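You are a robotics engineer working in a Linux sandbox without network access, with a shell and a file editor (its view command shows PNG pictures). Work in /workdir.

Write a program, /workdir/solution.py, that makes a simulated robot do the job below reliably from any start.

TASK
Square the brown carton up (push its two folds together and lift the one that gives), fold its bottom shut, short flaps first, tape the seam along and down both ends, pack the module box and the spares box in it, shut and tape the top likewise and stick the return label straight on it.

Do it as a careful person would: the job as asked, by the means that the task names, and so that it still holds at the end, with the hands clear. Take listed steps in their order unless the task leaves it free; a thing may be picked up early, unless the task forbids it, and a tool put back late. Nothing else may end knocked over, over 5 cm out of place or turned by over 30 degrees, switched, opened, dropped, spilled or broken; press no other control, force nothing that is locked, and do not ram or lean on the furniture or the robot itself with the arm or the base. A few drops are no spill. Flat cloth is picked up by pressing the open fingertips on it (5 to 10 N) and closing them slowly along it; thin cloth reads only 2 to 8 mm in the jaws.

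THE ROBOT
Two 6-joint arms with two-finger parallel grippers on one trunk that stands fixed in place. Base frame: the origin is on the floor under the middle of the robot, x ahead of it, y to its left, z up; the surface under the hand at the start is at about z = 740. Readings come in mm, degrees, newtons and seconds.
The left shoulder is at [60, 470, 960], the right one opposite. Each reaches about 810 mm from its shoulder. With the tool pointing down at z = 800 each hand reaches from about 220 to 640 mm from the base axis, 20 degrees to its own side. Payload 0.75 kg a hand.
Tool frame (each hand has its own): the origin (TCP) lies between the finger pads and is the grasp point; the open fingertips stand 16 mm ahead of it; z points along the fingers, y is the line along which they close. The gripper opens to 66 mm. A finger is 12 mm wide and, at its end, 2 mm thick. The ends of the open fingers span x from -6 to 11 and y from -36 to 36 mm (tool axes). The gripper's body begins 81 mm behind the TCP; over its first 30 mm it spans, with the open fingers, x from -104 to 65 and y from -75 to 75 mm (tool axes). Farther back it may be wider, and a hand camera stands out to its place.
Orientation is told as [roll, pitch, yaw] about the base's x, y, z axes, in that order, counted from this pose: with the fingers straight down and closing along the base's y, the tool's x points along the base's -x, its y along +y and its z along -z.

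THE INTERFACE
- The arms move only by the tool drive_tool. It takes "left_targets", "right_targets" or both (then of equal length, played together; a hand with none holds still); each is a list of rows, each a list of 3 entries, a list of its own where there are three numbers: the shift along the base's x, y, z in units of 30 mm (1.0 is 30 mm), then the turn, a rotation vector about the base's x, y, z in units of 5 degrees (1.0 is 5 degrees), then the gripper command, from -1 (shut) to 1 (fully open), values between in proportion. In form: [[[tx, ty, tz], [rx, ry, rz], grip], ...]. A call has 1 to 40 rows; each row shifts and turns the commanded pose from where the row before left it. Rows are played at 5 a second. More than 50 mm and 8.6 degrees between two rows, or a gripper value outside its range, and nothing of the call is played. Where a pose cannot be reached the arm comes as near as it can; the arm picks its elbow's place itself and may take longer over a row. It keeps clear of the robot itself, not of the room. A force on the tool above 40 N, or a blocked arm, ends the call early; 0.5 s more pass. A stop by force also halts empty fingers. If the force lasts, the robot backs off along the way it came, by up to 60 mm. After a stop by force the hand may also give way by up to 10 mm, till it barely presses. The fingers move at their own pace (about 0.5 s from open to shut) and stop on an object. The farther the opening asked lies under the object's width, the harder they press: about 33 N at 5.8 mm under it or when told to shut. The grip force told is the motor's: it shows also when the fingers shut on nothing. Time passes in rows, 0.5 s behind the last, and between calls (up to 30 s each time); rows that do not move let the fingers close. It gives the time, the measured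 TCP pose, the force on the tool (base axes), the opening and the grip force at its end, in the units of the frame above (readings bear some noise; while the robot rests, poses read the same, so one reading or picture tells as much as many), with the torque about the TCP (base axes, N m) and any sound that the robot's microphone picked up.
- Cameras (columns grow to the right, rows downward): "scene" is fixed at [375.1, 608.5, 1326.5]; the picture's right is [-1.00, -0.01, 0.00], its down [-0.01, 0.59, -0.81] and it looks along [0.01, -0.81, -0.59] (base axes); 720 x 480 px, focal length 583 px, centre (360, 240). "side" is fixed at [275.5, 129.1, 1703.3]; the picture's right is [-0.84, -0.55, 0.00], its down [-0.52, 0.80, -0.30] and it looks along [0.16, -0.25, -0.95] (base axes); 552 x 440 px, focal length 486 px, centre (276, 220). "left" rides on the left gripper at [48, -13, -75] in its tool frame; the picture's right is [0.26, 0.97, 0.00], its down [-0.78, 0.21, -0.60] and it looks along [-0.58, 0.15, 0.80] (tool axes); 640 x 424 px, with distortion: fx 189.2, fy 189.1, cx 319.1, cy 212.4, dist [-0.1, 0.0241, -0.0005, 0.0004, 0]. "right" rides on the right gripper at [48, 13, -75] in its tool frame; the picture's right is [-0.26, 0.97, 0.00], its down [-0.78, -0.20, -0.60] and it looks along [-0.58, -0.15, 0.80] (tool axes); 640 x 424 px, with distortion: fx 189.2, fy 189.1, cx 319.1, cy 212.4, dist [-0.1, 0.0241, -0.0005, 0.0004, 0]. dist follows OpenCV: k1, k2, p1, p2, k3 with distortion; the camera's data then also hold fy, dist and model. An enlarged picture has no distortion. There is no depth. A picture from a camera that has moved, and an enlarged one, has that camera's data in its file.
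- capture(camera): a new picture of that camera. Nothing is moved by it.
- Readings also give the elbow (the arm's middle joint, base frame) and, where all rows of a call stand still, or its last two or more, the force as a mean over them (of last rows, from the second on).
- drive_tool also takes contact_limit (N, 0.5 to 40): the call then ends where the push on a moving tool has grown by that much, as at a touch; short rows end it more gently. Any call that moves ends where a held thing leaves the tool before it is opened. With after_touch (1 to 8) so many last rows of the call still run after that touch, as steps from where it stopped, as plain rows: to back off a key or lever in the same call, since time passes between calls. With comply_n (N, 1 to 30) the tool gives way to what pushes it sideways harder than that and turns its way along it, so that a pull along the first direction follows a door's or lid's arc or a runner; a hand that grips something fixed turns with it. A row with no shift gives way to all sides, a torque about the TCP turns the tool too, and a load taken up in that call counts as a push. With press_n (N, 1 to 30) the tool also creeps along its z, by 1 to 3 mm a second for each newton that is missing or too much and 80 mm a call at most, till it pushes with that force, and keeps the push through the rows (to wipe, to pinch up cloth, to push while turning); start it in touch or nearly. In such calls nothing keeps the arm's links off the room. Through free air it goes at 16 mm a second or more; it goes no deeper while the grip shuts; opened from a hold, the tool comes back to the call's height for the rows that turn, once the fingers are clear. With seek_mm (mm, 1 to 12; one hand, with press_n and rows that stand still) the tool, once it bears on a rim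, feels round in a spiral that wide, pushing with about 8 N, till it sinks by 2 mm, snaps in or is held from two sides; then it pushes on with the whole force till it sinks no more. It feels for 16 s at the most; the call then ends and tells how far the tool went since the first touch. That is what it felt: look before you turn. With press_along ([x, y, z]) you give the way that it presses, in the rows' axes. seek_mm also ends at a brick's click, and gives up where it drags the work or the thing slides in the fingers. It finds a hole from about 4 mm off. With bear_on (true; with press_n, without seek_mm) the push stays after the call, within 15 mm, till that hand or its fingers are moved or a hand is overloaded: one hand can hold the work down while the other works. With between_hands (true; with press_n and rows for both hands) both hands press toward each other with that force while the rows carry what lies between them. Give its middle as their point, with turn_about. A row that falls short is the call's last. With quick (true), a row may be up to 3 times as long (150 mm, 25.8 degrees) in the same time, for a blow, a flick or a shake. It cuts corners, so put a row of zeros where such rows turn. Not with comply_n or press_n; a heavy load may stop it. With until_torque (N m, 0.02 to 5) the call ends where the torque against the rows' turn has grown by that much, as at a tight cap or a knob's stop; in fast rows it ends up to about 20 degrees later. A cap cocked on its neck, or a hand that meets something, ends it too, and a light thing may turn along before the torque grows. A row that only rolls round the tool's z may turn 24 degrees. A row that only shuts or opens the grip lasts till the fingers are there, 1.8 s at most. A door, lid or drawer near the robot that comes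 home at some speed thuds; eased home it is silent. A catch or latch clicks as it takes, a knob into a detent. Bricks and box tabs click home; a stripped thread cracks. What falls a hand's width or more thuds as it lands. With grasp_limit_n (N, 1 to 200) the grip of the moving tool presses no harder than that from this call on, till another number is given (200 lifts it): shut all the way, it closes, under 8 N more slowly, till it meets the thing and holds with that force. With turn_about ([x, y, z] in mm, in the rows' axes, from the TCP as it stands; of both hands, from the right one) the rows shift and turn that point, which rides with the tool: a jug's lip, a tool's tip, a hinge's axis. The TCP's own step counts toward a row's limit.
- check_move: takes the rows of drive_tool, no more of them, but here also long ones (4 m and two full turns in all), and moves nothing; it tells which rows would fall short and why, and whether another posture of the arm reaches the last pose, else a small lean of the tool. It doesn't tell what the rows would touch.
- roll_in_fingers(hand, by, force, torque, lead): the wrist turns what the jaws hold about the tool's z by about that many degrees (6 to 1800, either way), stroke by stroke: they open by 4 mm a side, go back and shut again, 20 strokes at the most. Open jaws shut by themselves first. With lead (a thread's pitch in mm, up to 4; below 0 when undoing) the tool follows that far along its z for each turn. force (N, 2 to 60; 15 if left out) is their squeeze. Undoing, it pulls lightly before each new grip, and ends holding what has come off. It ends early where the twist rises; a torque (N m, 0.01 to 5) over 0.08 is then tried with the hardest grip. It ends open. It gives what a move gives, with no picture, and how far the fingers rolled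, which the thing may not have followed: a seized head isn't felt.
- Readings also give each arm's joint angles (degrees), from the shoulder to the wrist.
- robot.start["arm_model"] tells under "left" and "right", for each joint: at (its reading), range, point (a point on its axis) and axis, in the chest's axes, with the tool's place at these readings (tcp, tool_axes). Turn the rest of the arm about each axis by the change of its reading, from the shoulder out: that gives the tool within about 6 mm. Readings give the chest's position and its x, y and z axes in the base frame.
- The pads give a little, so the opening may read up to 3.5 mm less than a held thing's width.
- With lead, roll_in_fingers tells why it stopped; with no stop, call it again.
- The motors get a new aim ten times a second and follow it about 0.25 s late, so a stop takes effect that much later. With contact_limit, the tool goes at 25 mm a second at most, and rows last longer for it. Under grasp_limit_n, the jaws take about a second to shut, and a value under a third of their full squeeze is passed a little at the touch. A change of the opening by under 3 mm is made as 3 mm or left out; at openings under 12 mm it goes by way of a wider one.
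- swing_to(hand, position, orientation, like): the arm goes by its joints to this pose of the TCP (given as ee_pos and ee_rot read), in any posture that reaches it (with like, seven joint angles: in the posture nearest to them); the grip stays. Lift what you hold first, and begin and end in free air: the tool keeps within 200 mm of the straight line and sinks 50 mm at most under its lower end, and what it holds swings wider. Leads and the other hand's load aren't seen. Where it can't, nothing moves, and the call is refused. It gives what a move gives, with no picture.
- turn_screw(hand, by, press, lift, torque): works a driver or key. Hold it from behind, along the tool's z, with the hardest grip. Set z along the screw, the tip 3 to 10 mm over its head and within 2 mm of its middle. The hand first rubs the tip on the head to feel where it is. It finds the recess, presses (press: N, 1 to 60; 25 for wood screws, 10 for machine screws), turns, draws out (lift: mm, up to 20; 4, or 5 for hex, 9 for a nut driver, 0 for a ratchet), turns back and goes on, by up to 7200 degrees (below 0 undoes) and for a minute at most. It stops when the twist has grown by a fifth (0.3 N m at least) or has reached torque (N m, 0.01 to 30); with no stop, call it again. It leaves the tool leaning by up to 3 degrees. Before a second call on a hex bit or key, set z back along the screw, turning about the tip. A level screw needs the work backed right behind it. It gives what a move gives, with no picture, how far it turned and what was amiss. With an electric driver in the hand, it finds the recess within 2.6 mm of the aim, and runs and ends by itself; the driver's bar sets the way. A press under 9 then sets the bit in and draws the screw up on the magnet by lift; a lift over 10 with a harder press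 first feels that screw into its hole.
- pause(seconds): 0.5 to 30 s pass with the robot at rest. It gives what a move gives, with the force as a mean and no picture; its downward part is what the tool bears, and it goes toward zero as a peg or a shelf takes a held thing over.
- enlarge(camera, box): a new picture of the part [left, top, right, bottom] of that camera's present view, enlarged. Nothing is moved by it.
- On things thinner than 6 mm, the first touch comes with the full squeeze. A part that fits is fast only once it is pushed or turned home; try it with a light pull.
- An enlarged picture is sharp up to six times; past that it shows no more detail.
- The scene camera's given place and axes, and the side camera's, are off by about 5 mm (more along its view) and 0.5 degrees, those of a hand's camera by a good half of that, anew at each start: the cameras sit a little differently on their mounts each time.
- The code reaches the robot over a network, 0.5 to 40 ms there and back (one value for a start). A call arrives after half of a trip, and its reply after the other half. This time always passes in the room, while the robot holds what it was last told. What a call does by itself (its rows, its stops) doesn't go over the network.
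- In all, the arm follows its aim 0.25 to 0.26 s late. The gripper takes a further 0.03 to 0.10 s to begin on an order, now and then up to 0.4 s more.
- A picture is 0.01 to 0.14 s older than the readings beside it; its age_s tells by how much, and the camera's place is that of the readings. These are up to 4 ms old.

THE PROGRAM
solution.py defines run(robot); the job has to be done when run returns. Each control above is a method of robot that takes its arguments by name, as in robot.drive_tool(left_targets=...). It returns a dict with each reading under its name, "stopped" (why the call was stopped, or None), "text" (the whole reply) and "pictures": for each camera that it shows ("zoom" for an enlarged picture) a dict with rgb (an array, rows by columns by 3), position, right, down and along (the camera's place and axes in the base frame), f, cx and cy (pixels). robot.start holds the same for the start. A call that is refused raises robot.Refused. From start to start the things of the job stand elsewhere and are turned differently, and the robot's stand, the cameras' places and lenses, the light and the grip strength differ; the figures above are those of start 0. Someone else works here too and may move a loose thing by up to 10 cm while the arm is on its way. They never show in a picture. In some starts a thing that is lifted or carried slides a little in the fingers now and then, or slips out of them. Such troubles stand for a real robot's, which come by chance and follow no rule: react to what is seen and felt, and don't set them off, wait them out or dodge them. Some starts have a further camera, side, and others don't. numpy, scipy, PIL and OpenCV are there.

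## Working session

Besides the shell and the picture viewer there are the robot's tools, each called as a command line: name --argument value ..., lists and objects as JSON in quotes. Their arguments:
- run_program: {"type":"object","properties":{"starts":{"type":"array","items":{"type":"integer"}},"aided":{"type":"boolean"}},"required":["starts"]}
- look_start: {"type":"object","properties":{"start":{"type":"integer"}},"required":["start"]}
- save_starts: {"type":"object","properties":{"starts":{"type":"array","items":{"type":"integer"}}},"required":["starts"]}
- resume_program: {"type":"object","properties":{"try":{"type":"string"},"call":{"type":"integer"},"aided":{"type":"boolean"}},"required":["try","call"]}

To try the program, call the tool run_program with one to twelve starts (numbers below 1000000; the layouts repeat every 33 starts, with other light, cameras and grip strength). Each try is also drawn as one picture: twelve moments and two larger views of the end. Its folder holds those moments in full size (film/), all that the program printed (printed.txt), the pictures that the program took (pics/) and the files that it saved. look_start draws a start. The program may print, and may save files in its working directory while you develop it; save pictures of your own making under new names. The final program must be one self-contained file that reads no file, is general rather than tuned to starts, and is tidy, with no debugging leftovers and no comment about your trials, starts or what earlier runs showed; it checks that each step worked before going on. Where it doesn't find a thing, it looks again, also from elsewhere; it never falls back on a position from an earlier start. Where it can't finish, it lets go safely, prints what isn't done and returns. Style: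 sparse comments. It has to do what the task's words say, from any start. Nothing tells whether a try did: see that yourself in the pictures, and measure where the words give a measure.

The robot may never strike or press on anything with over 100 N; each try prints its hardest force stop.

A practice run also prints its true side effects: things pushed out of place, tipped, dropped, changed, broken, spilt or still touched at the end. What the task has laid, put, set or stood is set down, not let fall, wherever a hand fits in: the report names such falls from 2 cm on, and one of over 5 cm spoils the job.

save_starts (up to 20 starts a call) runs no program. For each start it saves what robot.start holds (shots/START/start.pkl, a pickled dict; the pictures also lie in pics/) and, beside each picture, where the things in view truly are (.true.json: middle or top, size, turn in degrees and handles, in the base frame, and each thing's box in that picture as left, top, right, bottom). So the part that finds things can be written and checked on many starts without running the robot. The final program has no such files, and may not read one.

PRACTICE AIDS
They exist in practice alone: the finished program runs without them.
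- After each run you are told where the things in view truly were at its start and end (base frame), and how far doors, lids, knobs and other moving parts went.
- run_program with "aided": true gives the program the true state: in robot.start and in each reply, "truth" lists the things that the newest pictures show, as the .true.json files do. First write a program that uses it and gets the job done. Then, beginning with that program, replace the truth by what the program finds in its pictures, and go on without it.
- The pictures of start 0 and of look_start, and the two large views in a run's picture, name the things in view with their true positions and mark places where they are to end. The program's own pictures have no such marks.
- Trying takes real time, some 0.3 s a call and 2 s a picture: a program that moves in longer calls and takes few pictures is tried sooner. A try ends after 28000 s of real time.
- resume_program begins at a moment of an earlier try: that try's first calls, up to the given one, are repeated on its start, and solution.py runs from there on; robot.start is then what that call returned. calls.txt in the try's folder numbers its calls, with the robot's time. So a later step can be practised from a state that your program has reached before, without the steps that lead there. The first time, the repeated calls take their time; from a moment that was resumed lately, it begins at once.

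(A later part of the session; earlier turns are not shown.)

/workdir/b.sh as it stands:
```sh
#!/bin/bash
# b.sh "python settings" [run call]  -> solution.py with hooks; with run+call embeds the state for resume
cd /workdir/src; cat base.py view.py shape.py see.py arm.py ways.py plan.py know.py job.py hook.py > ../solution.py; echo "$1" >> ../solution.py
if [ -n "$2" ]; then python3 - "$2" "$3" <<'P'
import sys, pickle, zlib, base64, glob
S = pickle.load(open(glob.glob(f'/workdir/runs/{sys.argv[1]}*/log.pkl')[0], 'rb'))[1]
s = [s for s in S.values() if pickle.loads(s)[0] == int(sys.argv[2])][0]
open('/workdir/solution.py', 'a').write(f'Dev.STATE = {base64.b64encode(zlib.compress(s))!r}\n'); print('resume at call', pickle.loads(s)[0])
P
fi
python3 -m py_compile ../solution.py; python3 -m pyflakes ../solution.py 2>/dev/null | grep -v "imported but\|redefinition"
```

```bash
cd /workdir; cat src/know.py src/arm.py
```

```text
# ---------------------------------------------------------------- keeping track of things

SURVEY = [(((400, 220), 400, -10, 10, 0), ((380, -200), 400, 20, 10, 0)),
          (((400, 120), 400, -40, 25, 80), ((400, -170), 400, 80, 30, 50)),
          (((420, 100), 400, -10, 30, -70), ((400, -170), 380, 100, 35, -70)),
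          (((400, -80), 400, -90, 30, -90), ((460, -480), 360, 0, 8, 0)),
          (((400, -120), 400, -80, 35, 0), ((450, -450), 380, -10, 25, 90)),
          (((400, -80), 380, -100, 40, 110), ((400, -300), 400, 100, 30, 150)),
          (((350, 20), 330, -50, 5, 90), ((400, -350), 380, 60, 35, 0))]


class Watcher(Arms):
    def __init__(self, robot):
        super().__init__(robot)
        self.carton, self.gun, self.feeder = flat_carton(), tape_gun(), label_feeder()
        self.boxes = [box('module box', 'pink', (160, 52, 30)), box('spares box', 'green', (95, 50, 32))]
        self.away = []

    def things(self, *without):
        gone = [t.name for t in (*without, *self.away)]
        return [t for t in (self.carton, *self.boxes, self.gun, self.feeder) if t.name not in gone]

    def room(self, *without): return Room(self.unknown, self.things(*without))
    def looks(self): return [self.look(camera) for camera in (*HANDS, 'scene')]

    def tour(self, floor=None, higher=0):
        views = []
        for i, pair in enumerate(SURVEY):
            self.enter(floor, **{h: [eye([*p, BENCH + higher], *r)] for h, (p, *r) in zip(HANDS, pair)})
            views += self.looks() if i in (1, 3) else [self.look(h) for h in HANDS]
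        return views

    def survey(self):
        """Find all things, and from them what is amiss in the arms and cameras."""
        cameras, things = [self.left.camera, self.right.camera, self.scene], self.things()
        for higher in (0, 50):
            views = self.tour(920, higher)
            for camera in cameras:
                camera.balance([v.rgb for v in views if v.camera is camera])
            align(views, things[:4])
            for thing in things:
                thing.x, thing.match = spot(views, thing)
            if min(t.match for t in things) > 0.35:
                fit(views, things, cameras)
                if min(t.match for t in things) > 0.5:
                    break
        else:
            raise Trouble(f'the {min(things, key=lambda t: t.match).name} is not to be seen')
        for arm in self.arm.values():
            arm.calibrate()
        self.front, self.unknown = heights(views, things)
        self.station = A([np.clip(self.front + 170, 380, 430), -178, -46])

    def locate(self, thing, views, within=130):
        """Fit the thing to these views, from its last place and else from where it is spotted; tells if it was seen."""
        old, results = thing.x, []
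        for afresh in (False, True):
            if afresh:
                x, share = spot(views, thing, old, within)
                if share < 0.35:
                    break
                thing.x = np.r_[x[:2], old[2] + wrap(x[2] - old[2], thing.period), old[3:]]
            fit(views, [thing], others=self.things(thing))
            results.append((thing.support * thing.match, thing.match, thing.x))
            if thing.match > 0.8:
                break
        thing.score, thing.match, x = max(results, key=lambda r: r[0])
        thing.x = x if thing.match > 0.5 else old
        return thing.match > 0.5

    def likeliest(self, views, variants, within=130):
        """The variant of a thing that fits best, if any does; the first is the one expected."""
        found = [t for t in variants if self.locate(t, views, within)]
        return max(found, key=lambda t: t.score * (1.1 if t is variants[0] else 1), default=None)

    def lookout(self, h, thing, avoid=None):
        return easiest(h, lookouts(h, thing.faces(thing.x).mean((0, 1))), 12, self.room(), avoid)

    def stand_by(self, h, thing, way=()):
        """Bring that hand where it sees the thing and leaves the other one free to go its way."""
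        busy = self.arm[other(h)]
        self.enter(**{h: self.lookout(h, thing, swept(busy.side, way or [busy.goal], busy.outline))})

    def find(self, thing, *variants):
        """Look for a thing from both sides, and else everywhere; returns the variant of it that fits best."""
        h = HANDS[int(thing.x[1] > 0)]
        first = self.lookout(h, thing)
        self.enter(**{h: first, other(h): self.lookout(other(h), thing, swept(h, first))})
        for within in (250, 999):
            found = self.likeliest(self.looks() if within < 999 else self.tour(higher=70), [thing, *variants], within)
            if found:
                return found
        raise Trouble(f'the {thing.name} is not to be seen')

    def review(self):
        """See which state the carton is in."""
        seen = self.find(self.carton, *variants(self.carton))
        self.carton = flat_carton(seen.x[:3]) if seen.state == 'lying' and seen.x[3] < 7 else seen

    def confirm(self, thing):
        """A last look before the hand touches the thing."""
        old = thing.x
        if self.locate(thing, self.looks()) and norm(thing.x[:3] - old[:3]) > 10:
            raise Trouble(f'the {thing.name} has moved')
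        thing.x = old

    def approach(self, thing, plan, idle=None):
        """Go to the start of the ways that plan() gives, and from there plan again with a new look at the thing."""
        ways = plan()
        for _ in range(4):
            if idle:
                busy = self.arm[other(idle)]
                ways[idle] = self.lookout(idle, thing, swept(busy.side, ways[busy.side], busy.outline))
            self.enter(**ways)
            if not self.locate(thing, self.looks()):
                self.find(thing)
            ways = plan()
            if all(norm(way[0][:3, 3] - self.arm[h].goal[:3, 3]) < 25 and norm(turn_between(way[0], self.arm[h].goal)) < 14
                   for h, way in ways.items()):
                self.enter(0, **ways)
                return ways
        raise Trouble(f'the {thing.name} does not stay in one place')

    def in_hand(self, h, thing, grip, *cameras):
        """The thing's pose in the tool's frame, from the expected one."""
        views = [self.look(camera) for camera in (h, *cameras)]
        guesses = [Held(thing, views[0].hand(), grip, pitch) for pitch in (0, -9, 9)]
        for held in guesses:
            fit(views, [held], others=self.things())
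        held = max(guesses, key=lambda t: t.support * t.match * (1.1 if t is guesses[0] else 1))
        thing.match = held.match
        return inv(held.hand) @ held.pose() if held.match > 0.5 else grip

# ---------------------------------------------------------------- moving the arms

HOME = {h: tool([400, -330 * SIGN[h], 990], 0) for h in HANDS}


class Arm:
    """One arm. `goal` is where the tool should truly be, `aim` is what the motors were told for that."""

    def __init__(self, side, reply):
        self.side, self.reply = side, reply
        self.camera, self.offset, self.foot = Camera(side), np.zeros(6), np.eye(4)
        self.bias, self.trim, self.way = np.zeros(6), np.zeros(6), np.zeros(6)
        self.push, self.point, self.load = np.zeros(3), TIP, (0, np.zeros(3))
        self.grip, self.adrift, self.outline = 1.0, False, OUTLINE
        self.q = self.joints()
        self.goal = self.pose()
        self.aim = tf(self.goal[:3, 3] + [1, 0, 7.5], DOWN)

    def read(self):
        R = Rotation.from_euler('xyz', self.reply[self.side + '_ee_rot'], degrees=True).as_matrix()
        return tf(self.reply[self.side + '_ee_pos'], R @ DOWN)

    def joints(self):
        rough = np.delete(A(self.reply[self.side + '_joint angles'], float), 2)
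        q = follow(self.side, self.read(), rough)
        return q if q is not None and np.abs(q - rough).max() < 0.5 else rough

    def reach(self, q): return self.foot @ fk(self.side, q)
    def pose(self): return self.reach(self.joints() + self.offset)
    def width(self): return self.reply[self.side + '_gripper_width']
    def gripping(self): return self.width() > 33 * (1 + self.grip) + 1
    def miss(self): return tip(self.pose()) - tip(self.goal)

    def bear(self, weight=0.0, points=np.zeros((0, 3))):
        """Allow for a held thing, given by points in the tool's frame."""
        self.load, self.outline = (weight, points.sum(0) / max(len(points), 1)), np.vstack([OUTLINE, points])

    def angles(self, T, near=None):
        q = follow(self.side, inv(self.foot) @ T, self.q if near is None else near)
        if q is None:
            raise Trouble(f'the {self.side} arm does not reach that far')
        return q

    def calibrate(self):
        self.q = self.q + self.camera.error[:6] - self.offset
        self.offset, self.foot = self.camera.error[:6].copy(), foot(self.side, self.camera.error)
        self.goal = self.reach(self.q)

    def aim_for(self, q):
        ahead = lead(self.side, q, self.push, self.point, self.load) + FRICTION * self.way + self.bias + self.trim
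        return fk(self.side, q - self.offset + ahead)

    def vet(self, way):
        q = self.q
        for T in way:
            q, last = self.angles(T, q), q
            if min((q - LIMITS[0]).min(), (LIMITS[1] - q).min()) < 0 or np.abs(q - last).max() > 45:
                raise Trouble(f'the {self.side} arm is at the end of a joint')

    def advance(self, T, push):
        q = self.angles(T)
        self.way = np.clip(self.way + (q - self.q) / 0.2, -1, 1)
        self.q, self.goal, self.push = q, T, push
        return self.aim_for(q)

    def relax(self):
        """Take the place where the tool is for its goal."""
        self.q = self.joints() + self.offset
        self.goal, self.push, self.way, self.trim = self.pose(), np.zeros(3), np.zeros(6), np.zeros(6)

    def restart(self):
        """Carry on from where a stopped call has left the arm."""
        self.relax()
        self.aim, self.adrift = self.aim_for(self.q), True

    def correct(self, gain):
        """Learn from the miss at rest in free air; returns what is left of it, joint by joint."""
        e = self.angles(self.goal) - self.angles(self.pose())
        if self.adrift:
            self.aim, self.adrift = fk(self.side, self.angles(self.foot @ self.aim) - e), False
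            return 0 * e
        if abs(self.q[4]) > 20:
            self.bias += gain * np.clip(e, -1, 1)
        return e


class Arms:
    def __init__(self, robot):
        self.robot, self.scene, self.heard = robot, Camera('scene'), ''
        self.arm = {h: Arm(h, robot.start) for h in HANDS}
        self.left, self.right = self.arm['left'], self.arm['right']

    def call(self, name, **args):
        try:
            reply = getattr(self.robot, name)(**args)
        except self.robot.Refused as why:
            raise Trouble(f'{name} was refused: {why}')
        if 'left_ee_pos' in reply:
            self.left.reply = self.right.reply = reply
        self.heard += str(reply.get('heard') or '')
        return reply

    def go(self, left=None, right=None, gl=None, gr=None, fl=None, fr=None, step=30.0, turn=6.0, rows=1, hold=0, **more):
        """Move through the poses given for each hand, with grips gl, gr, while the pushes change to fl, fr."""
        ways, pushes = {}, {}
        for arm, way, grip, push in zip((self.left, self.right), (left, right), (gl, gr), (fl, fr)):
            if way is not None or grip is not None or push is not None:
                ways[arm] = [arm.goal] + (way if isinstance(way, list) else [arm.goal if way is None else way])
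                pushes[arm] = arm.push, arm.push if push is None else A(push, float)
                arm.grip = arm.grip if grip is None else grip
        poses = []
        for i in range(max(map(len, ways.values())) - 1):
            legs = {arm: (way[min(i, len(way) - 1)], way[min(i + 1, len(way) - 1)]) for arm, way in ways.items()}
            n = max(max(rows, norm(b[:3, 3] - a[:3, 3]) / step, norm(turn_between(a, b)) / turn) for a, b in legs.values())
            n = int(np.ceil(n - 1e-6))
            poses += [{arm: blend(a, b, (j + 1) / n) for arm, (a, b) in legs.items()} for j in range(n)]
        steps = [{arm: (T, pushes[arm][0] + (pushes[arm][1] - pushes[arm][0]) * (i + 1) / len(poses))
                  for arm, T in row.items()} for i, row in enumerate(poses)]
        for arm in ways:
            arm.vet([row[arm] for row in poses])
        played = [r for row in steps + steps[-1:] * hold for r in self.rows(row)]
        for i in range(0, len(played), 40):
            targets = {arm.side + '_targets': [row[arm] for row in played[i:i + 40]] for arm in ways}
            self.check(self.call('drive_tool', **targets, **more), ways)

    @staticmethod
    def rows(row):
        moves = {}
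        for arm, (T, push) in row.items():
            aim = arm.advance(T, push)
            moves[arm], arm.aim = (aim[:3, 3] - arm.aim[:3, 3], turn_between(arm.aim, aim)), aim
        n = int(max(max(norm(d) / 49, norm(r) / 8.4) for d, r in moves.values())) + 1
        return [{arm: [(d / 30 / n).tolist(), (r / 5 / n).tolist(), float(arm.grip)] for arm, (d, r) in moves.items()}] * n

    def check(self, reply, arms):
        if reply['stopped']:
            self.left.restart()
            self.right.restart()
            raise Trouble(reply['stopped'])
        if 'out of reach' in reply['text']:
            far = max(norm(arm.miss()) for arm in arms) > 12
            for arm in arms:
                arm.restart()
            if far:
                raise Trouble('an arm fell short of its goal')
        for arm in arms:
            arm.q = follow(arm.side, inv(arm.foot) @ arm.goal, arm.joints() + arm.offset)

    def move(self, h, way=None, grip=None, push=None, **more):
        self.go(**{h: way, 'g' + h[0]: grip, 'f' + h[0]: push}, **more)

    def hop(self, arm, q):
        """A short move by the joints, for where the wrist passes its singular posture."""
        arm.way = np.zeros(6)
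        T = arm.aim_for(q)
        angles = Rotation.from_matrix(T[:3, :3] @ DOWN).as_euler('xyz', degrees=True)
        reply = self.call('swing_to', hand=arm.side, position=T[:3, 3].tolist(), orientation=angles.tolist(),
                          like=np.insert(q - arm.offset, 2, 0).tolist())
        arm.aim, arm.goal, arm.q = T, arm.reach(q), q
        self.check(reply, [arm])

    def route(self, h, way, floor):
        """Joint angles over all things, or above `floor`, to the start of the way, in the wrist posture that suits all of it."""
        arm = self.arm[h]
        way = [inv(arm.foot) @ T for T in way]
        spare, flip = ease(h, way)
        if spare < 1:
            raise Trouble(f'the {h} arm cannot get there')
        return swing(h, arm.q, ik(h, way[0], flip), self.room().floor if floor is None else lambda P: floor, arm.outline)

    def apart(self, **paths):
        """The gap between what the arms sweep on these routes; an arm without one stands still."""
        return gap(*(arm_cloud(h, [*paths[h][::2], paths[h][-1]] if h in paths else [arm.q], arm.outline) for h, arm in self.arm.items()))

    def enter(self, floor=None, **ways):
        """Go to the start of each hand's way: together, one after the other, or with one hand making way first."""
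        paths = {h: self.route(h, way, floor) for h, way in ways.items()}
        if len(paths) > 1 and self.apart(**paths) < 40:
            ends = {h: Q[-1:] for h, Q in paths.items()}
            gaps = {h: min(self.apart(**{h: paths[h]}), self.apart(**{**paths, h: ends[h]})) for h in HANDS}
            h = max(HANDS, key=gaps.get)
            if gaps[h] < min(35, self.apart() - 5, self.apart(**ends) - 5):
                home = {h: self.route(h, [HOME[h]], None) for h in HANDS}
                h = max(HANDS, key=lambda h: self.apart(**{h: home[h]}))
                self.travel({h: home[h]})
                h, floor = other(h), None
            for h in (h, other(h)):
                self.travel({h: self.route(h, ways[h], floor)})
        else:
            self.travel(paths)

    def travel(self, paths):
        rest = {}
        for h, Q in paths.items():
            arm = self.arm[h]
            arm.trim = np.zeros(6)
            if Q[0, 4] * Q[-1, 4] < 0 or np.abs(Q[:, 4]).min() < 4:
                near = np.flatnonzero(np.abs(Q[:, 4]) < 10)
                i, j = near[0], min(near[-1] + 1, len(Q) - 1)
                if i:
                    self.move(h, [arm.reach(q) for q in Q[:i]])
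                self.hop(arm, Q[j])
                Q = Q[j:]
            rest[h] = [arm.reach(q) for q in Q]
        self.go(**rest, hold=1)
        for h in paths:
            self.arm[h].correct(0.15)

    def settle(self, *hands, within=1.2):
        """Trim the aim till the hands rest on their goals."""
        for _ in range(3):
            off = [arm for arm in map(self.arm.get, hands)
                   if max(norm(arm.miss()), norm(turn_between(arm.goal, arm.pose()))) > within]
            if not off:
                return
            for arm in off:
                e = np.clip(arm.correct(0), -3, 3)
                turning = np.abs(e) > 0.12
                arm.trim += e * np.where(turning & (e * arm.way < 0), 0.5, 1)
                arm.way = np.where(turning, np.sign(e), arm.way)
            self.go(**{arm.side: arm.goal for arm in off}, hold=1)

    def feel(self, h):
        """Lower the fingertips till they bear on something; returns their height there."""
        arm = self.arm[h]
        free = arm.miss()[2]
        for _ in range(12 if free < 10 else 0):
            self.move(h, up(arm.goal, -1.5), hold=1)
            if arm.miss()[2] > free + 1.6:
                return tip(arm.pose())[2]
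        raise Trouble(f'the {h} hand does not find the bench')

    def listen(self):
        """The sounds since the last time of listening."""
        heard, self.heard = self.heard, ''
        return heard

    def look(self, h):
        picture, arm = self.call('capture', camera=h)['pictures'][h], self.arm.get(h)
        return View(picture, arm.camera, arm.joints(), arm.read()) if arm else View(picture, self.scene)
```

```bash
cd /workdir; cat src/base.py; cat src/hook.py | head -160
```

```text
"""Erects, packs, tapes and labels a carton with two arms. Lengths are in mm, angles in degrees, forces in N."""
from contextlib import suppress

import cv2
import numpy as np
from scipy.spatial import cKDTree
from scipy.spatial.transform import Rotation

A = np.array
EX, EY, EZ = np.eye(3)
HANDS = ('left', 'right')
BENCH = 740.0
DOWN = np.diag([-1.0, 1.0, -1.0])
TIP = A([0, 0, 16.0])


class Trouble(Exception):
    """A step did not work."""


# ---------------------------------------------------------------- geometry

def other(h): return HANDS[h == 'left']
def sd(a): return np.sin(np.radians(a))
def cd(a): return np.cos(np.radians(a))
def norm(v): return np.linalg.norm(v, axis=-1)
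def unit(v): return A(v, float) / norm(v)
def wrap(a, period=360.0): return (a + period / 2) % period - period / 2
def rv(v): return Rotation.from_rotvec(np.radians(v)).as_matrix()
def vr(R): return np.degrees(Rotation.from_matrix(R).as_rotvec())
def rx(a): return A([[1, 0, 0], [0, cd(a), -sd(a)], [0, sd(a), cd(a)]])
def ry(a): return A([[cd(a), 0, sd(a)], [0, 1, 0], [-sd(a), 0, cd(a)]])
def rz(a): return A([[cd(a), -sd(a), 0], [sd(a), cd(a), 0], [0, 0, 1]])
def axes(z, y): return np.column_stack([np.cross(y, z), y, z])


def tf(p=(0, 0, 0), R=None):
    T = np.eye(4)
    T[:3, 3] = p
    if R is not None:
        T[:3, :3] = R
    return T


def inv(T): return tf(-T[:3, :3].T @ T[:3, 3], T[:3, :3].T)
def at(T, p): return np.asarray(p, float) @ T[:3, :3].T + T[:3, 3]
def up(T, z): return tf([0, 0, z]) @ T
def back(T, d): return T @ tf([0, 0, -d])
def tip(T): return at(T, TIP)
def nudge(T, x): return T @ tf(x[:3], rv(x[3:6]))
def place(x, z=BENCH): return tf([x[0], x[1], z], rz(x[2]))
def yaw_of(T): return np.degrees(np.arctan2(T[1, 0], T[0, 0]))
def turn_between(T0, T1): return vr(T1[:3, :3] @ T0[:3, :3].T)


def blend(T0, T1, s):
    return tf(T0[:3, 3] + s * (T1[:3, 3] - T0[:3, 3]), rv(s * turn_between(T0, T1)) @ T0[:3, :3])


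def tool(p, head, tilt=0.0, roll=0.0):
    """Fingertips at p, leaning by `tilt` so that they point toward `head`; `roll` turns about the fingers."""
    R = rz(head) @ ry(-tilt) @ rz(roll) @ DOWN
    return tf(A(p, float) - 16 * R[:, 2], R)


def eye(p, dist, head, tilt, roll=0.0):
    """The tool pose whose camera sees p clear of the fingers, from that distance and direction."""
    R = rz(head) @ ry(-tilt) @ rz(roll) @ DOWN
    S = R @ ry(10)
    return tf(A(p, float) - dist * R[:, 2] - S @ [48, 0, -75], S)


# ---------------------------------------------------------------- kinematics

SHOULDER = {'left': A([60.0, 470, 960]), 'right': A([60.0, -470, 960])}
TRUNK = A([186.0, 816])  # x and z of its upper front edge
PILLAR = 127.0, 905.0  # radius and top of what bears each shoulder
HULL = A([[x, s * y, z] for s in (-1, 1) for x, y, z in ((-6, 36, 16), (11, 36, 16), (0, 52, -40), (0, 86, -85), (0, 86, -100), (55, 25, -68),
          (55, 25, -110), (-104, 15, -92), (-104, 15, -112), (-92, 22, -135), (34, 34, -150), (-34, 34, -150), (34, 34, -230), (-34, 34, -230))])
SIGN = {'left': -1, 'right': 1}
UPPER, FORE, HAND, BEND = np.hypot(300, 60), 300.0, 200.0, np.degrees(np.arctan2(60, 300))
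LIMITS = A([[-175, -104, 2, -175, -105, -175], [175, 70, 178, 175, 126, 175]], float)
STIFF = np.radians([77, 265, 227, 45, 55, 20])
FRICTION = A([0.13, 0.65, 0.4, 0.18, 0.13, 0.17])


def chain(h, q):
    """The tool's pose, and a point and the direction of each joint's axis."""
    s = SIGN[h]
    R0 = rz(s * q[0])
    elbow = SHOULDER[h] + R0 @ ry(q[1]) @ [60, 0, 300]
    R2 = R0 @ ry(q[1] + q[2])
    w = elbow + FORE * R2[:, 2]
    R3 = R2 @ rz(s * q[3])
    R = R3 @ ry(q[4]) @ rz(s * q[5])
    return (tf(w + HAND * R[:, 2], R), A([SHOULDER[h], SHOULDER[h], elbow, w, w, w]),
            A([s * EZ, R0[:, 1], R0[:, 1], s * R2[:, 2], R3[:, 1], s * R[:, 2]]))


def fk(h, q): return chain(h, q)[0]
def foot(h, error): return nudge(tf(SHOULDER[h]), error[6:12]) @ tf(-SHOULDER[h])


def ik(h, T, flip=False):
    s = SIGN[h]
    w = T[:3, 3] - HAND * T[:3, 2] - SHOULDER[h]
    d = norm(w)
    if not 100 < d < UPPER + FORE - 0.5:
        return None
    head, slope = np.degrees(np.arctan2([w[1], np.hypot(w[0], w[1])], [w[0], w[2]]))
    a, b = np.degrees(np.arccos([(UPPER**2 + d**2 - FORE**2) / (2 * UPPER * d),
                                 (UPPER**2 + FORE**2 - d**2) / (2 * UPPER * FORE)]))
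    M = (rz(head) @ ry(slope - a + 180 - b)).T @ T[:3, :3]
    q4, q5, q6 = np.degrees(np.arctan2([M[1, 2], np.hypot(M[0, 2], M[1, 2]), M[2, 1]], [M[0, 2], M[2, 2], -M[2, 0]]))
    if flip:
        q4, q5, q6 = wrap(q4 + 180), -q5, wrap(q6 + 180)
    return A([s * head, slope - a - BEND, 180 - b + BEND, s * q4, q5, s * q6])


def follow(h, T, q0):
    """The joint angles for T that lie nearest to q0."""
    q = ik(h, T)
    if q is None:
        return None
    both = q, q * [1, 1, 1, 1, -1, 1] + [0, 0, 0, 180, 0, 180]
    return min((q0 + wrap(c - q0) for c in both), key=lambda c: np.abs(c - q0).sum())


def dense(way, step=30.0, turn=8.0):
    out = way[:1]
    for T0, T1 in zip(way, way[1:]):
        n = int(max(norm(T1[:3, 3] - T0[:3, 3]) / step, norm(turn_between(T0, T1)) / turn)) + 1
        out += [blend(T0, T1, (i + 1) / n) for i in range(n - 1)] + [T1]
    return out


def ease(h, way):
    """How many degrees the joints have to spare along these poses, and whether the wrist is flipped for that."""
    way, best = dense(way), (-99.0, False)
    P = np.vstack([at(T, HULL) for T in way])
    off_body = min((P[:, ::2] - TRUNK).max(1).min(), np.maximum(norm((P - SHOULDER[h])[:, :2]) - PILLAR[0], P[:, 2] - PILLAR[1]).min())
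    for flip in (False, True):
        Q = [ik(h, way[0], flip)]
        for T in way:
            if Q[-1] is not None:
                Q.append(follow(h, T, Q[-1]))
        if Q[-1] is None:
            break
        Q = A(Q)
        spare = min((Q - LIMITS[0]).min(), (LIMITS[1] - Q).min(), Q[:, 2].min() - BEND - 5,
                    45 - np.abs(np.diff(Q, axis=0)).max(), 2 * np.abs(Q[:, 4]).min() - 8, off_body)
        best = max(best, (float(spare), flip))
        if spare > 10:
            break
    return best


def swing(h, q0, q1, floor, outline):
    """Joint angles from q0 to q1: the wrist goes round the shoulder, with the hand's outline above floor(points)."""
    wrists = [at(fk(h, q), [0, 0, -HAND]) - SHOULDER[h] for q in (q0, q1)]
    w0, w1 = (A([norm(w[:2]), w[2]]) for w in wrists)
    n = int(max(np.abs(q1 - q0).max() / 4, norm(w1 - w0) / 25)) + 1

    def angles(s, more):
        w = w0 + s * (w1 - w0) + more
        w *= min(1, (UPPER + FORE - 1) / norm(w))
        q = q0 + s * (q1 - q0)
        q[1:3] = ik(h, tf(SHOULDER[h] + [w[0], 0, w[1] + HAND]))[1:3]
        return q

    def lack(q):
        P = at(fk(h, q), outline)
        return np.maximum([150 - norm((P - SHOULDER[h])[:, :2]).min(), (floor(P) - P[:, 2]).max()], 0)

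    def rise(s, more):
        return [angles(s, more * k) for k in np.arange(0, 1, 25 / max(norm(more), 25))]

    S, more = np.linspace(0, 1, n + 1), np.zeros((n + 1, 2))
    for _ in range(3):
        more += [lack(angles(s, m)) for s, m in zip(S, more)]
    more = (more - 25 * np.abs(np.arange(n + 1) - np.arange(n + 1)[:, None])[..., None]).max(1)
    return A(rise(0, more[0]) + [angles(s, m) for s, m in zip(S, more)] + rise(1, more[-1])[::-1])


def lead(h, q, push, point, load):
    """How far the soft joints must be aimed ahead to bear the arm, a load and a push at a point of the tool."""
    T, P, ax = chain(h, q)

    def torque(p, force, n=6):
        return (ax * np.cross(p - P, force)).sum(1) * (np.arange(6) < n) / 1000

    return (torque(P[2], 5.5 * EZ, 2) + torque(P[3], 7 * EZ, 3) + torque(at(T, point), push)
            + torque(at(T, load[1]), load[0] * EZ)) / STIFF



# ======== development hooks
import pickle, time, traceback, base64, zlib, copy, io
np.set_printoptions(suppress=True, linewidth=200)
class Dev:
    n = 0; log = []; now = {}; out = None; states = {}; STATE = None; override = (); last = 99; pics = 0; tries = 3; first = 0; instead = None; watch = (); shots = []; quiet = False
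def say(*a):
    if Dev.out is None: Dev.out = open('log.txt', 'w')
    t = ' '.join(map(str, a)).replace('. ', ' ').replace('.]', ']').replace('[ ', '[')
    while '  ' in t: t = t.replace('  ', ' ')
    print(f'[{Dev.n}]', t.replace('[ ', '['), file=Dev.out, flush=True)
_call = Arms.call
def call(self, name, **k):
    Dev.n += 1
    r = _call(self, name, **k)
    Dev.reply = r
    if name == 'capture': Dev.shots.append((Dev.n, k['camera']))
    if name == 'capture': Dev.now.update({t['name']: t for t in r.get('truth', [])})
    if name in ('drive_tool', 'swing_to'):
        Dev.now = {}
        hs = [h for h in HANDS if h + '_targets' in k or k.get('hand') == h]
        extra = [f'{a}: {b}'[:150] for a, b in r.items() if not any(w in a for w in ('_ee_', 'contact_force', 'moment', 'gripper_width', 'grip_force', 'joint', 'elbow', 'chest', 'text', 'clock', 'truth', 'pictures', 'mean force', 'so far', 'stopped in')) and b is not None]
        if 'out of reach' in r['text']: extra.append(r['text'][r['text'].index('out of reach'):][:160].replace('\n', ' '))
        fr = [f for f in traceback.extract_stack() if f.name not in ('call', 'go', 'move', 'enter', 'travel', 'hop', 'settle', 'approach', 'stand_by', 'find', 'feel')][-1]
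        say(f'{fr.name[:6]}:{fr.lineno}', 'hop' if name == 'swing_to' else '', ' | '.join(f"{h[0]} {tip(self.arm[h].pose()).round()} e{self.arm[h].miss().round()} {norm(turn_between(self.arm[h].goal, self.arm[h].pose())):.0f}d F{A(r[h + '_contact_force']).round()} w{r[h + '_gripper_width']}" for h in hs), *extra)
        if fr.name in Dev.watch and not Dev.now:
            Dev.n += 1; Dev.shots.append((Dev.n, 'scene')); t = true_carton({t['name']: t for t in _call(self, 'capture', camera='scene')['truth']})
            if t: say('   true', t[0][:3, 3].round(), f'yaw{yaw_of(t[0]):.0f} rise{np.degrees(np.arcsin(t[0][2, 0])):.0f} a{t[1]:.0f}', *(f'{k}{v[1]:.0f}' for k, v in t[2].items() if abs(v[1]) > 3))
    return r
Arms.call = call
_look = Arms.look
def look(self, h):
    v = _look(self, h); v.n = Dev.n; return v
Arms.look = look
NAMES = {'brown carton': 'fw', **{f'brown carton {n} wall': n[0] + 'w' for n in ('left', 'right', 'back')},
         **{f'brown carton {n} {e} flap': n[0] + e[0] for n in ('left', 'right', 'back', 'front') for e in ('top', 'bottom')}}
def true_carton(now):
    t = {NAMES[n]: v for n, v in now.items() if n in NAMES}
    if len(t) < 3: return None
    a = ([t[n]['now'] for n in ('lw', 'rw') if n in t] + [180 - t[n]['now'] for n in ('bw',) if n in t] + [90])[0]
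    c = [A([-100, 0, 3.5]), A([100, 0, 3.5])]; c += [c[1] + 140 * A([cd(a), 0, sd(a)]), c[0] + 140 * A([cd(a), 0, sd(a)])]
    M, hinge = {}, {}
    for i, n in enumerate('frbl'):
        p, q = c[i], c[(i + 1) % 4]; u = unit(q - p); m = np.cross(u, EY); H = 44 if i % 2 else 48
        W = tf((p + q) / 2 - 1.75 * m - (c[0] + c[2]) / 2, np.column_stack([u, EY, m])); M[n + 'w'] = W[:3, 3]
        for e, s in (('b', -1), ('t', 1)):
            hinge[n + e] = at(W, [0, s * H, 0])
            if n + e in t: M[n + e] = at(W @ tf([0, s * H, 0], rx(s * t[n + e]['now'])), [0, s * 36, 0])
    P, Q = A([M[n] for n in t]), A([t[n]['centre'] for n in t], float)
    R = Rotation.align_vectors(Q - Q.mean(0), P - P.mean(0))[0].as_matrix(); B = tf(Q.mean(0) - R @ P.mean(0), R)
    return B, a, {n: (at(B, p), t[n]['now'] if n in t else np.nan) for n, p in hinge.items()}
def true_x(thing, now):
    if thing.name == 'carton':
        r = true_carton(now)
        if r is None: return None, ''
        B, a, flaps = r; state = getattr(thing, 'state', 'flat')
        if state in ('flat', 'lying'):
            C = B @ tf([-70 * cd(a), 0, -3.5 - 70 * sd(a)]); x = A([*C[:2, 3], yaw_of(C), a, 0, 0, 0, 0])
            return x[:len(thing.x)], f'z{C[2, 3]:.0f} a{a:.0f} up{B[2, 2]:.2f}'
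        x = A([*B[:2, 3], thing.x[2] + wrap(yaw_of(B) - thing.x[2], 180), a if B[2, 1] < 0 else 180 - a, 0, 0, 0, 0]); U = place(x, B[2, 3] + 46)
        for i, p in enumerate(([0, -72, 0], [102, 0, 0], [0, 72, 0], [-102, 0, 0])): x[4 + i] = min(flaps.values(), key=lambda f: norm(f[0] - at(U, p)))[1]
        return x, f'z{B[2, 3]:.0f} up{B[2, 1]:.3f}'
    g = now.get({'tape gun': 'blue tape gun', 'label feeder': 'return label', 'label': 'return label'}.get(thing.name, thing.name))
    if g is None: return None, ''
    return A([*g['centre'][:2], thing.x[2] + wrap(g['yaw'] - thing.x[2], thing.period)]), f"z{g['centre'][2]:.0f} t{g['tilt']}"
def light(views):
    out = []
    for v in views:
        w = copy.copy(v); w.rgb = w.sorted = None; w.camera = copy.deepcopy(v.camera); out.append(w)
    return out
_locate = Watcher.locate
def locate(self, thing, views, within=130):
    e = dict(n=Dev.n, thing=copy.deepcopy(thing), others=copy.deepcopy(self.things(thing)), views=light(views), now=dict(Dev.now))
    ok = _locate(self, thing, views, within); x, note = true_x(thing, Dev.now); e.update(true=x, got=thing.x.copy()); Dev.log.append(e)
    if ok or not Dev.quiet: say('SEE', thing.name, getattr(thing, 'state', ''), thing.x.round(), f'm{thing.match:.2f} s{thing.score:.0f}', '' if ok else 'LOST', *(('err', (thing.x - x).round(), note) if x is not None else ()))
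    if x is not None and (getattr(thing, 'state', thing.name) in Dev.override): thing.x = np.where(np.isnan(x), thing.x, x); return True
    return ok
Watcher.locate = locate
_likeliest = Watcher.likeliest
def likeliest(self, views, variants, within=130):
    if len(variants) == 1: return _likeliest(self, views, variants, within)
    global say
    keep, said = say, []
    say = lambda *a: said.append(a)
    try: t = _likeliest(self, views, variants, within)
    finally: say = keep
    say(*said[variants.index(t) if t else 0], 'of', [int(v.score) for v in variants]); return t
Watcher.likeliest = likeliest
_in_hand = Watcher.in_hand
def in_hand(self, h, thing, grip, *cameras):
    G = _in_hand(self, h, thing, grip, *cameras); D = G @ inv(grip); g = Dev.now.get({'tape gun': 'blue tape gun'}.get(thing.name, thing.name)); T = self.arm[h].pose() @ G
    note = ''
    if g and 'gun' in thing.name: note = f"err centre {((at(T, [0, 0, 29]) - g['centre']) @ T[:3, :3]).round()} handle {((at(T, [-93, -16, 29]) - g['handles'][0]) @ T[:3, :3]).round()}"
    elif thing.name == 'label':
        g = Dev.now.get('return label'); note = g and f"err {(T[:3, 3] - g['centre']).round()} yaw {wrap(yaw_of(T) - g['yaw'], 180):.0f} tilt {np.degrees(np.arccos(T[2, 2])):.0f} vs {g['tilt']}"
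    elif g: note = f"err {(at(T, [0, 0, thing.size[2] / 2]) - g['centre']).round()} yaw {wrap(yaw_of(T) - g['yaw'], 180):.0f} tilt {g['tilt']}"
    say('HELD', thing.name, f'm{thing.match:.2f}', D[:3, 3].round(1), vr(D[:3, :3]).round(1), note); return G
Watcher.in_hand = in_hand
class Loader(pickle.Unpickler):
    def find_class(self, module, name): return globals()[name] if name in ('Arm', 'Camera', 'Thing', 'Tube', 'View', 'Held') else super().find_class(module, name)
class Saver(pickle.Pickler):
    def reducer_override(self, o):
        if type(o).__name__ in ('Arm', 'Camera', 'Thing', 'Tube', 'View', 'Held'):
            import types
            return types.SimpleNamespace, (), {**{k: v for k, v in o.__dict__.items() if k != 'reply'}, 'cls': type(o).__name__}
        return NotImplemented
def freeze(o):
    f = io.BytesIO(); Saver(f).dump(o); return f.getvalue()
def thaw(data):
    import types
    memo = {}
    def fix(o):
        if isinstance(o, types.SimpleNamespace):
            if id(o) not in memo:
                n = memo[id(o)] = object.__new__(globals()[o.cls]); n.__dict__.update({k: fix(v) for k, v in o.__dict__.items() if k != 'cls'})
            return memo[id(o)]
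        if isinstance(o, dict): return {k: fix(v) for k, v in o.items()}
        return type(o)(map(fix, o)) if isinstance(o, (list, tuple)) else o
    keep = pickle.loads(data); return fix(keep)
def keep(job): Dev.states[Dev.n] = freeze((Dev.n, Dev.i, {k: v for k, v in job.__dict__.items() if k not in ('robot', 'reply')}))
def marked(name):
    f = getattr(Job, name)
    def g(self, *a, **k):
        if Dev.n not in Dev.states: keep(self)
        say('MARK', name); return f(self, *a, **k)
    setattr(Job, name, g)
for _name in ('touch_folds', 'fold_short_flaps', 'tape', 'let_go'): marked(_name)
def run(robot):
    job = Job(robot)
    if Dev.STATE:
        Dev.n, Dev.first, d = thaw(zlib.decompress(base64.b64decode(Dev.STATE))); job.__dict__.update(d)
        for arm in job.arm.values(): arm.reply = robot.start
    try:
        for i, (what, step) in list(enumerate(job.steps()))[Dev.first:Dev.last + 1]:
            Dev.i = i; keep(job); say('STEP', i, what)
            if i == Dev.first and Dev.instead: step = lambda: Dev.instead(job)
            for job.attempt in range(Dev.tries):
                try:
                    if job.attempt: job.let_go()
                    if job.attempt and i: job.review()
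                    step(); break
                except Trouble as why:
                    where = ' '.join(f'{f.name}:{f.lineno}' for f in traceback.extract_tb(why.__traceback__)[1:])
                    print(f'[{Dev.n}] {i} {str(why)[:110]}'); say('TROUBLE', str(why)[:100], where); job.looks()
            else:
                with suppress(Trouble): job.let_go()
                print('Not done', i); return
    except Exception: say('CRASH', traceback.format_exc()); raise
    finally: open('log.pkl', 'wb').write(freeze((Dev.log, Dev.states, Dev.shots)))
def only_tape(job):
    job.tape(); job.carton = Tube(job.carton.state, job.carton.x, 90, [90] * 4, taped=True); job.find(job.carton)
```

```bash
cd /workdir; ./S 1; ./b.sh "Dev.tries = 3; Dev.last=3; Dev.watch=('fold_short_flaps','bend')" 115_start14 136
```

```text
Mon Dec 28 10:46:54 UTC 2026
== 116_start14 3@136 
resume at call 136
```

resume_program --try "runs/115_start14" --call 136 --aided true

```text
start 14: the program ran to its end; ended at 515 s after 166 calls; force stops 3, the hardest at 40 N; side effects: none; picture: runs/117_start14/film.png
truly, at the start (base frame, mm): brown carton middle [497.0, -85.0, 742.0], turned -97.0 degrees; module box middle [405.0, 75.0, 755.0], turned -4.0 degrees; brown carton inside top [455.0, -80.0, 813.0], turned -97.0 degrees; spares box middle [330.0, 221.0, 756.0], turned 124.0 degrees; return label middle [472.0, 193.0, 815.0], turned -95.0 degrees; brown carton front bottom flap middle [413.0, -75.0, 742.0], turned to 0.0 degrees (shut 90.0, open 0.0); brown carton left bottom flap middle [421.0, -45.0, 748.0], turned to 0.0 degrees (shut 90.0, open 0.0); brown carton back bottom flap middle [396.0, -213.0, 751.0], turned to 0.0 degrees (shut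 90.0, open 0.0); brown carton right bottom flap middle [396.0, -244.0, 744.0], turned to -0.0 degrees (shut 90.0, open 0.0); brown carton left wall middle [500.0, -55.0, 748.0], turned to 2.0 degrees (shut 90.0, open 0.0); brown carton back wall middle [479.0, -224.0, 751.0], turned to 178.0 degrees (shut 90.0, open 0.0); brown carton right wall middle [475.0, -254.0, 744.0], turned to 2.0 degrees (shut 90.0, open 0.0); brown carton left top flap middle [580.0, -66.0, 748.0], turned to 0.0 degrees (shut 90.0, open 0.0); brown carton front top flap middle [580.0, -96.0, 742.0], turned to 0.0 degrees (shut 90.0, open 0.0); brown carton back top flap middle [562.0, -235.0, 751.0], turned to 0.0 degrees (shut 90.0, open 0.0); brown carton right top flap middle [554.0, -264.0, 744.0], turned to -0.0 degrees (shut 90.0, open 0.0)
truly, at the end (base frame, mm): brown carton middle [361.0, -260.0, 859.0], turned -23.0 degrees; module box middle [411.0, 328.0, 755.0], turned 0.0 degrees; brown carton inside top [389.0, -194.0, 901.0], turned -23.0 degrees; spares box middle [330.0, 221.0, 756.0], turned 124.0 degrees; return label middle [472.0, 193.0, 815.0], turned -95.0 degrees; brown carton left bottom flap middle [308.0, -161.0, 939.0], turned to 3.7 degrees (shut 90.0, open 0.0); brown carton right bottom flap middle [476.0, -228.0, 932.0], turned to 35.5 degrees (shut 90.0, open 0.0); brown carton back bottom flap middle [441.0, -130.0, 942.0], turned to -14.8 degrees (shut 90.0, open 0.0); brown carton left wall middle [306.0, -160.0, 859.0], turned to 80.2 degrees (shut 90.0, open 0.0); brown carton front bottom flap middle [361.0, -261.0, 943.0], turned to -1.4 degrees (shut 90.0, open 0.0); brown carton back wall middle [438.0, -139.0, 859.0], turned to 99.8 degrees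 (shut 90.0, open 0.0); brown carton right wall middle [494.0, -239.0, 859.0], turned to 80.2 degrees (shut 90.0, open 0.0); brown carton left top flap middle [306.0, -160.0, 779.0], turned to -0.0 degrees (shut 90.0, open 0.0); brown carton back top flap middle [437.0, -140.0, 775.0], turned to 1.9 degrees (shut 90.0, open 0.0); brown carton right top flap middle [494.0, -240.0, 779.0], turned to -1.4 degrees (shut 90.0, open 0.0); brown carton front top flap middle [361.0, -261.0, 775.0], turned to -1.4 degrees (shut 90.0, open 0.0)
truly, parts that move: brown carton front bottom flap turns from 90 (shut) to 0 (open) degrees: 0 at the start, -6 to 0.3 on the way, -1.4 at the end; brown carton left bottom flap turns from 90 (shut) to 0 (open) degrees: 0 at the start, 0 to 9.2 on the way, 3.7 at the end; brown carton back bottom flap turns from 90 (shut) to 0 (open) degrees: 0 at the start, -32.3 to 1.2 on the way, -14.8 at the end; brown carton right bottom flap turns from 90 (shut) to 0 (open) degrees: -0 at the start, -0 to 66.7 on the way, 35.5 at the end; brown carton left wall turns from 90 (shut) to 0 (open) degrees: 2 at the start, 2 to 121.4 on the way, 80.2 at the end; brown carton back wall turns from 90 (shut) to 0 (open) degrees: 178 at the start, 58.6 to 178 on the way, 99.8 at the end; brown carton right wall turns from 90 (shut) to 0 (open) degrees: 2 at the start, 2 to 121.4 on the way, 80.2 at the end; brown carton left top flap turns from 90 (shut) to 0 (open) degrees: 0 at the start, 0 to 0 on the way, -0 at the end
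[156] 3 stopped in row 12 (right hand): the force on the tool passed its limit at 40 N (the readings are from after th
[251] 3 stopped in row 12 (right hand): the force on the tool passed its limit at 40 N (the readings are from after th
[297] 3 stopped in row 3 (right hand): the force on the tool passed its limit at 40 N (the readings are from after the
Not done 3
```

```bash
cd /workdir; W=200 ./L 117_start14 136 165
```

```text
[136] STEP 3 shutting and taping its bottom
[136] MARK fold_short_flaps
[137] fold_s:1613 l [353 -66 1060] e[2 2 2] 1d F[-6 13 -5] w46.4 | r [312 -257 1058] e[-2 1 0] F[5 4 3] o
[138]  true [408 -177 859] yaw-47 rise0 a83
[139] fold_s:1614 l [316 -86 1021] e[1 0 -2] F[6 -16 4] w46.4 | r [458 -237 1007] e[-2 1 0] F[-12 -6 -5] o
[140]  true [408 -177 859] yaw-47 rise0 a83
[143] SEE carton inverted [405 -175 -48 84 0 0 4 7] m0.86 s207 err [-3 2 -1 1 0 0 3 7] z859 up-1.000
[144] fold_s:1614 l [317 -85 1021] e[1 -1 -2] 1d F[6 -18 2] w46.4 | r [458 -239 1006] e[0 0 -1] F[1 1 -2] o
[145]  true [408 -177 859] yaw-47 rise0 a83
[148] SEE carton inverted [405 -175 -48 84 1 0 4 7] m0.88 s214 err [-3 2 -1 1 1 0 3 6] z859 up-1.000
[149] fold_s:1616 l [317 -84 956] e[1 1 3] 1d F[0 -1 3] w46.4 | r [458 -239 957] e[0 0 0] F[2 1 4] o
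[150]  true [408 -177 859] yaw-47 rise0 a83
[151] fold_s:1619 l [326 -95 958] e[0 0 3] F[-5 13 -3] w46.4 | r [450 -231 957] e[-1 -1 -2] F[14 7 2] o
[152]  true [408 -177 859] yaw-47 rise0 a83
[153] fold_s:1620 l [338 -106 960] e[3 0 6] 1d F[-6 14 0] w46.3 | r [439 -216 956] e[-3 3 -2] 1d F[16 6 1] o
[154]  true [387 -189 859] yaw-33 rise0 a72 rb10 lb9
[155] fold_s:1621 l [345 -138 902] e[-15 -4 -5] 2d F[-2 9 -2] w46.4 | r [443 -211 930] e[31 -23 37] 6d F[0 -3 0] o stopped: stopped in row 12 (right hand): the force on the tool passed its limit at 40
[156]  true [387 -220 859] yaw-16 rise0 a53 rb36 bb-23 bt5
[156] TROUBLE stopped in row 12 (right hand): the force on the tool passed its limit at 40 N 
[159] MARK let_go
[160] let_go:1932 l [320 -110 930] e[2 -2 -1] F[3 -13 -5] w46.4
[161] let_go:1932 r [439 -206 979] e[-4 5 -1] 1d F[0 1 -6] o
[162] review:1358 l [346 -65 1061] e[0 0 3] 1d F[-7 14 -8] w46.4 | r [305 -250 1057] e[-5 6 -1] 1d F[6 5 4] o
[165] SEE carton inverted [405 -175 -48 84 0 0 4 7] m0.29 s27 LOST err [34 37 -37 21 2 -20 16 5] z859 up-1.000 of [27, 15, 37, 24, 22, 25, 24, 11]
```

View /workdir/runs/117_start14/film.png

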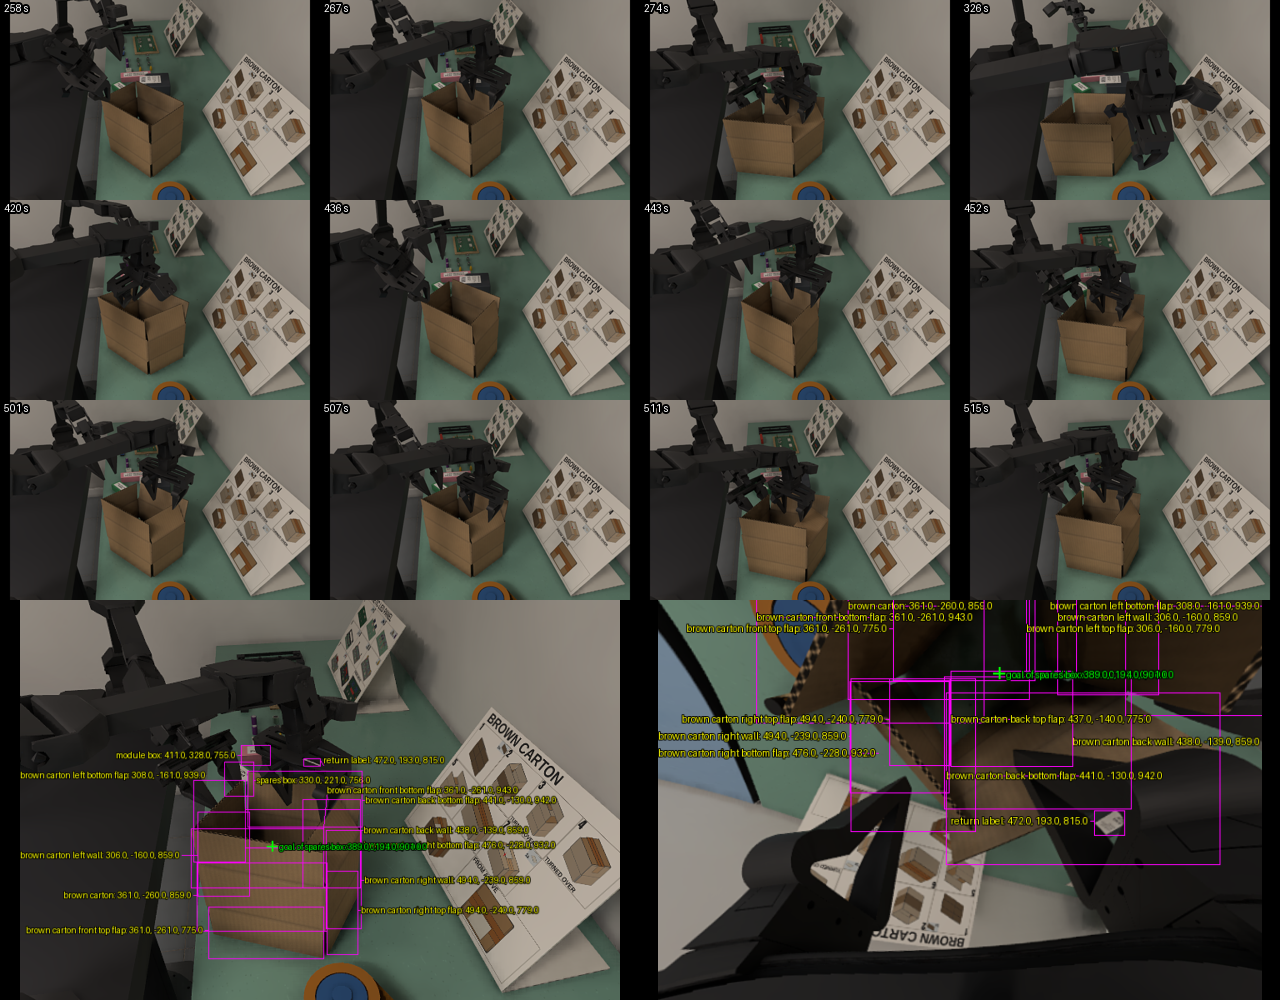

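```bash
cd /workdir; W=170 ./L 116_start14 136 175 | head -50; echo; W=170 ./L 115_start14 136 150
```

```text
[136] STEP 3 shutting and taping its bottom
[136] MARK fold_short_flaps
[137] fold_s:1611 l [352 -67 1060] e[2 1 2] F[-8 16 -7] | r [312 -257 1058] e[-2 1 0] F[5 3 6] o
[138]  true [408 -177 859] yaw-47 rise0 a83
[139] fold_s:1612 l [296 -111 1027] e[1 1 0] 1d F[-1 7 0] | r [458 -238 1008] e[-1 0 1] F[-9 -6 -3] o
[140]  true [408 -177 859] yaw-47 rise0 a83
[143] SEE carton inverted [405 -174 -47 83 -1 -1 5 7] m0.80 s186 err [-3 3 0 0 -1 -1 4 6] z859 up-1.000
[144] fold_s:1612 l [296 -111 1024] e[1 0 -3] 1d F[3 -7 1] | r [459 -238 1007] e[-1 -1 0] F[-12 -7 -5] o
[145]  true [408 -177 859] yaw-47 rise0 a83
[148] SEE carton inverted [405 -174 -47 83 -1 -1 5 7] m0.80 s189 err [-3 3 0 0 -1 -1 4 6] z859 up-1.000
[149] fold_s:1614 l [294 -111 961] e[-1 0 5] F[0 -1 4] | r [460 -238 957] e[0 -1 0] F[2 2 4] o
[150]  true [408 -177 859] yaw-47 rise0 a83
[151] fold_s:1617 l [303 -122 963] e[-1 -1 4] F[-4 16 -3] | r [451 -229 956] e[-1 0 -3] F[14 9 1] o
[152]  true [408 -177 859] yaw-47 rise0 a83
[153] fold_s:1618 l [313 -133 962] e[-1 -1 4] 1d F[-6 16 1] | r [441 -218 956] e[-1 1 -2] 1d F[15 6 1] o
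[154]  true [400 -177 859] yaw-43 rise0 a87 rb11 lb14
[155] fold_s:1619 l [334 -149 895] e[2 3 -3] 1d F[6 -17 2] | r [410 -185 891] e[-2 2 -2] F[2 2 7] o
[156]  true [400 -176 859] yaw-43 rise0 a87 rb105 lb105
[157] fold_s:1621 r [398 -182 886] e[1 -1 -2] F[10 7 2] o
[158]  true [399 -177 859] yaw-43 rise0 a88 rb107 lb106
[159] fold_s:1622 l [295 -112 1000] e[1 -1 -1] F[6 -18 2] | r [397 -183 885] e[-1 -2 -3] F[9 6 5] o
[160]  true [397 -178 859] yaw-43 rise0 a88 rb108 lb100
[163] SEE carton inverted [394 -174 -43 88 0 105 6 100] m0.84 s161 err [-3 3 0 0 0 -3 5 0] z859 up-1.000

[136] SEE carton inverted [405 -175 -47 84 2 0 1 4] m0.91 s246 err [-3 2 0 1 2 0 0 4] z859 up-1.000
[136] STEP 3 shutting and taping its bottom
[136] MARK fold_short_flaps
[137] fold_s:1611 l [352 -67 1060] e[2 1 2] F[-7 15 -6] | r [312 -257 1058] e[-2 1 0] F[6 5 4] o
[138] fold_s:1612 l [296 -112 1026] e[2 0 0] 1d F[-1 4 0] | r [458 -238 1008] e[-1 1 1] F[-8 -5 -3] o
[141] SEE carton inverted [405 -174 -47 83 -1 -1 5 7] m0.80 s187 err [-3 3 0 0 -1 -1 4 7] z859 up-1.000
[142] fold_s:1612 l [296 -112 1025] e[1 -1 -1] F[3 -10 3] | r [459 -237 1007] e[-1 0 0] F[-12 -7 -5] o
[145] SEE carton inverted [405 -174 -47 83 -1 -1 5 7] m0.79 s179 err [-3 3 0 0 -1 -1 4 6] z859 up-1.000
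[146] fold_s:1614 l [296 -111 959] e[1 1 3] 1d F[1 -2 4] | r [460 -237 957] e[0 0 0] F[2 1 3] o
[147] fold_s:1617 l [304 -121 962] e[0 0 3] 1d F[-6 16 -3] | r [452 -229 956] e[0 0 -3] F[10 6 -1] o
[148] fold_s:1618 l [315 -133 964] e[1 -1 6] 1d F[-6 18 -1] | r [440 -216 955] e[-3 2 -3] F[16 6 2] o
[149] fold_s:1619 l [330 -152 904] e[-2 0 6] F[2 -9 0] | r [411 -188 890] e[-2 -1 -3] 1d F[1 2 4] o
[150] fold_s:1621 r [402 -184 889] e[4 -3 1] 1d F[13 8 4] o
```

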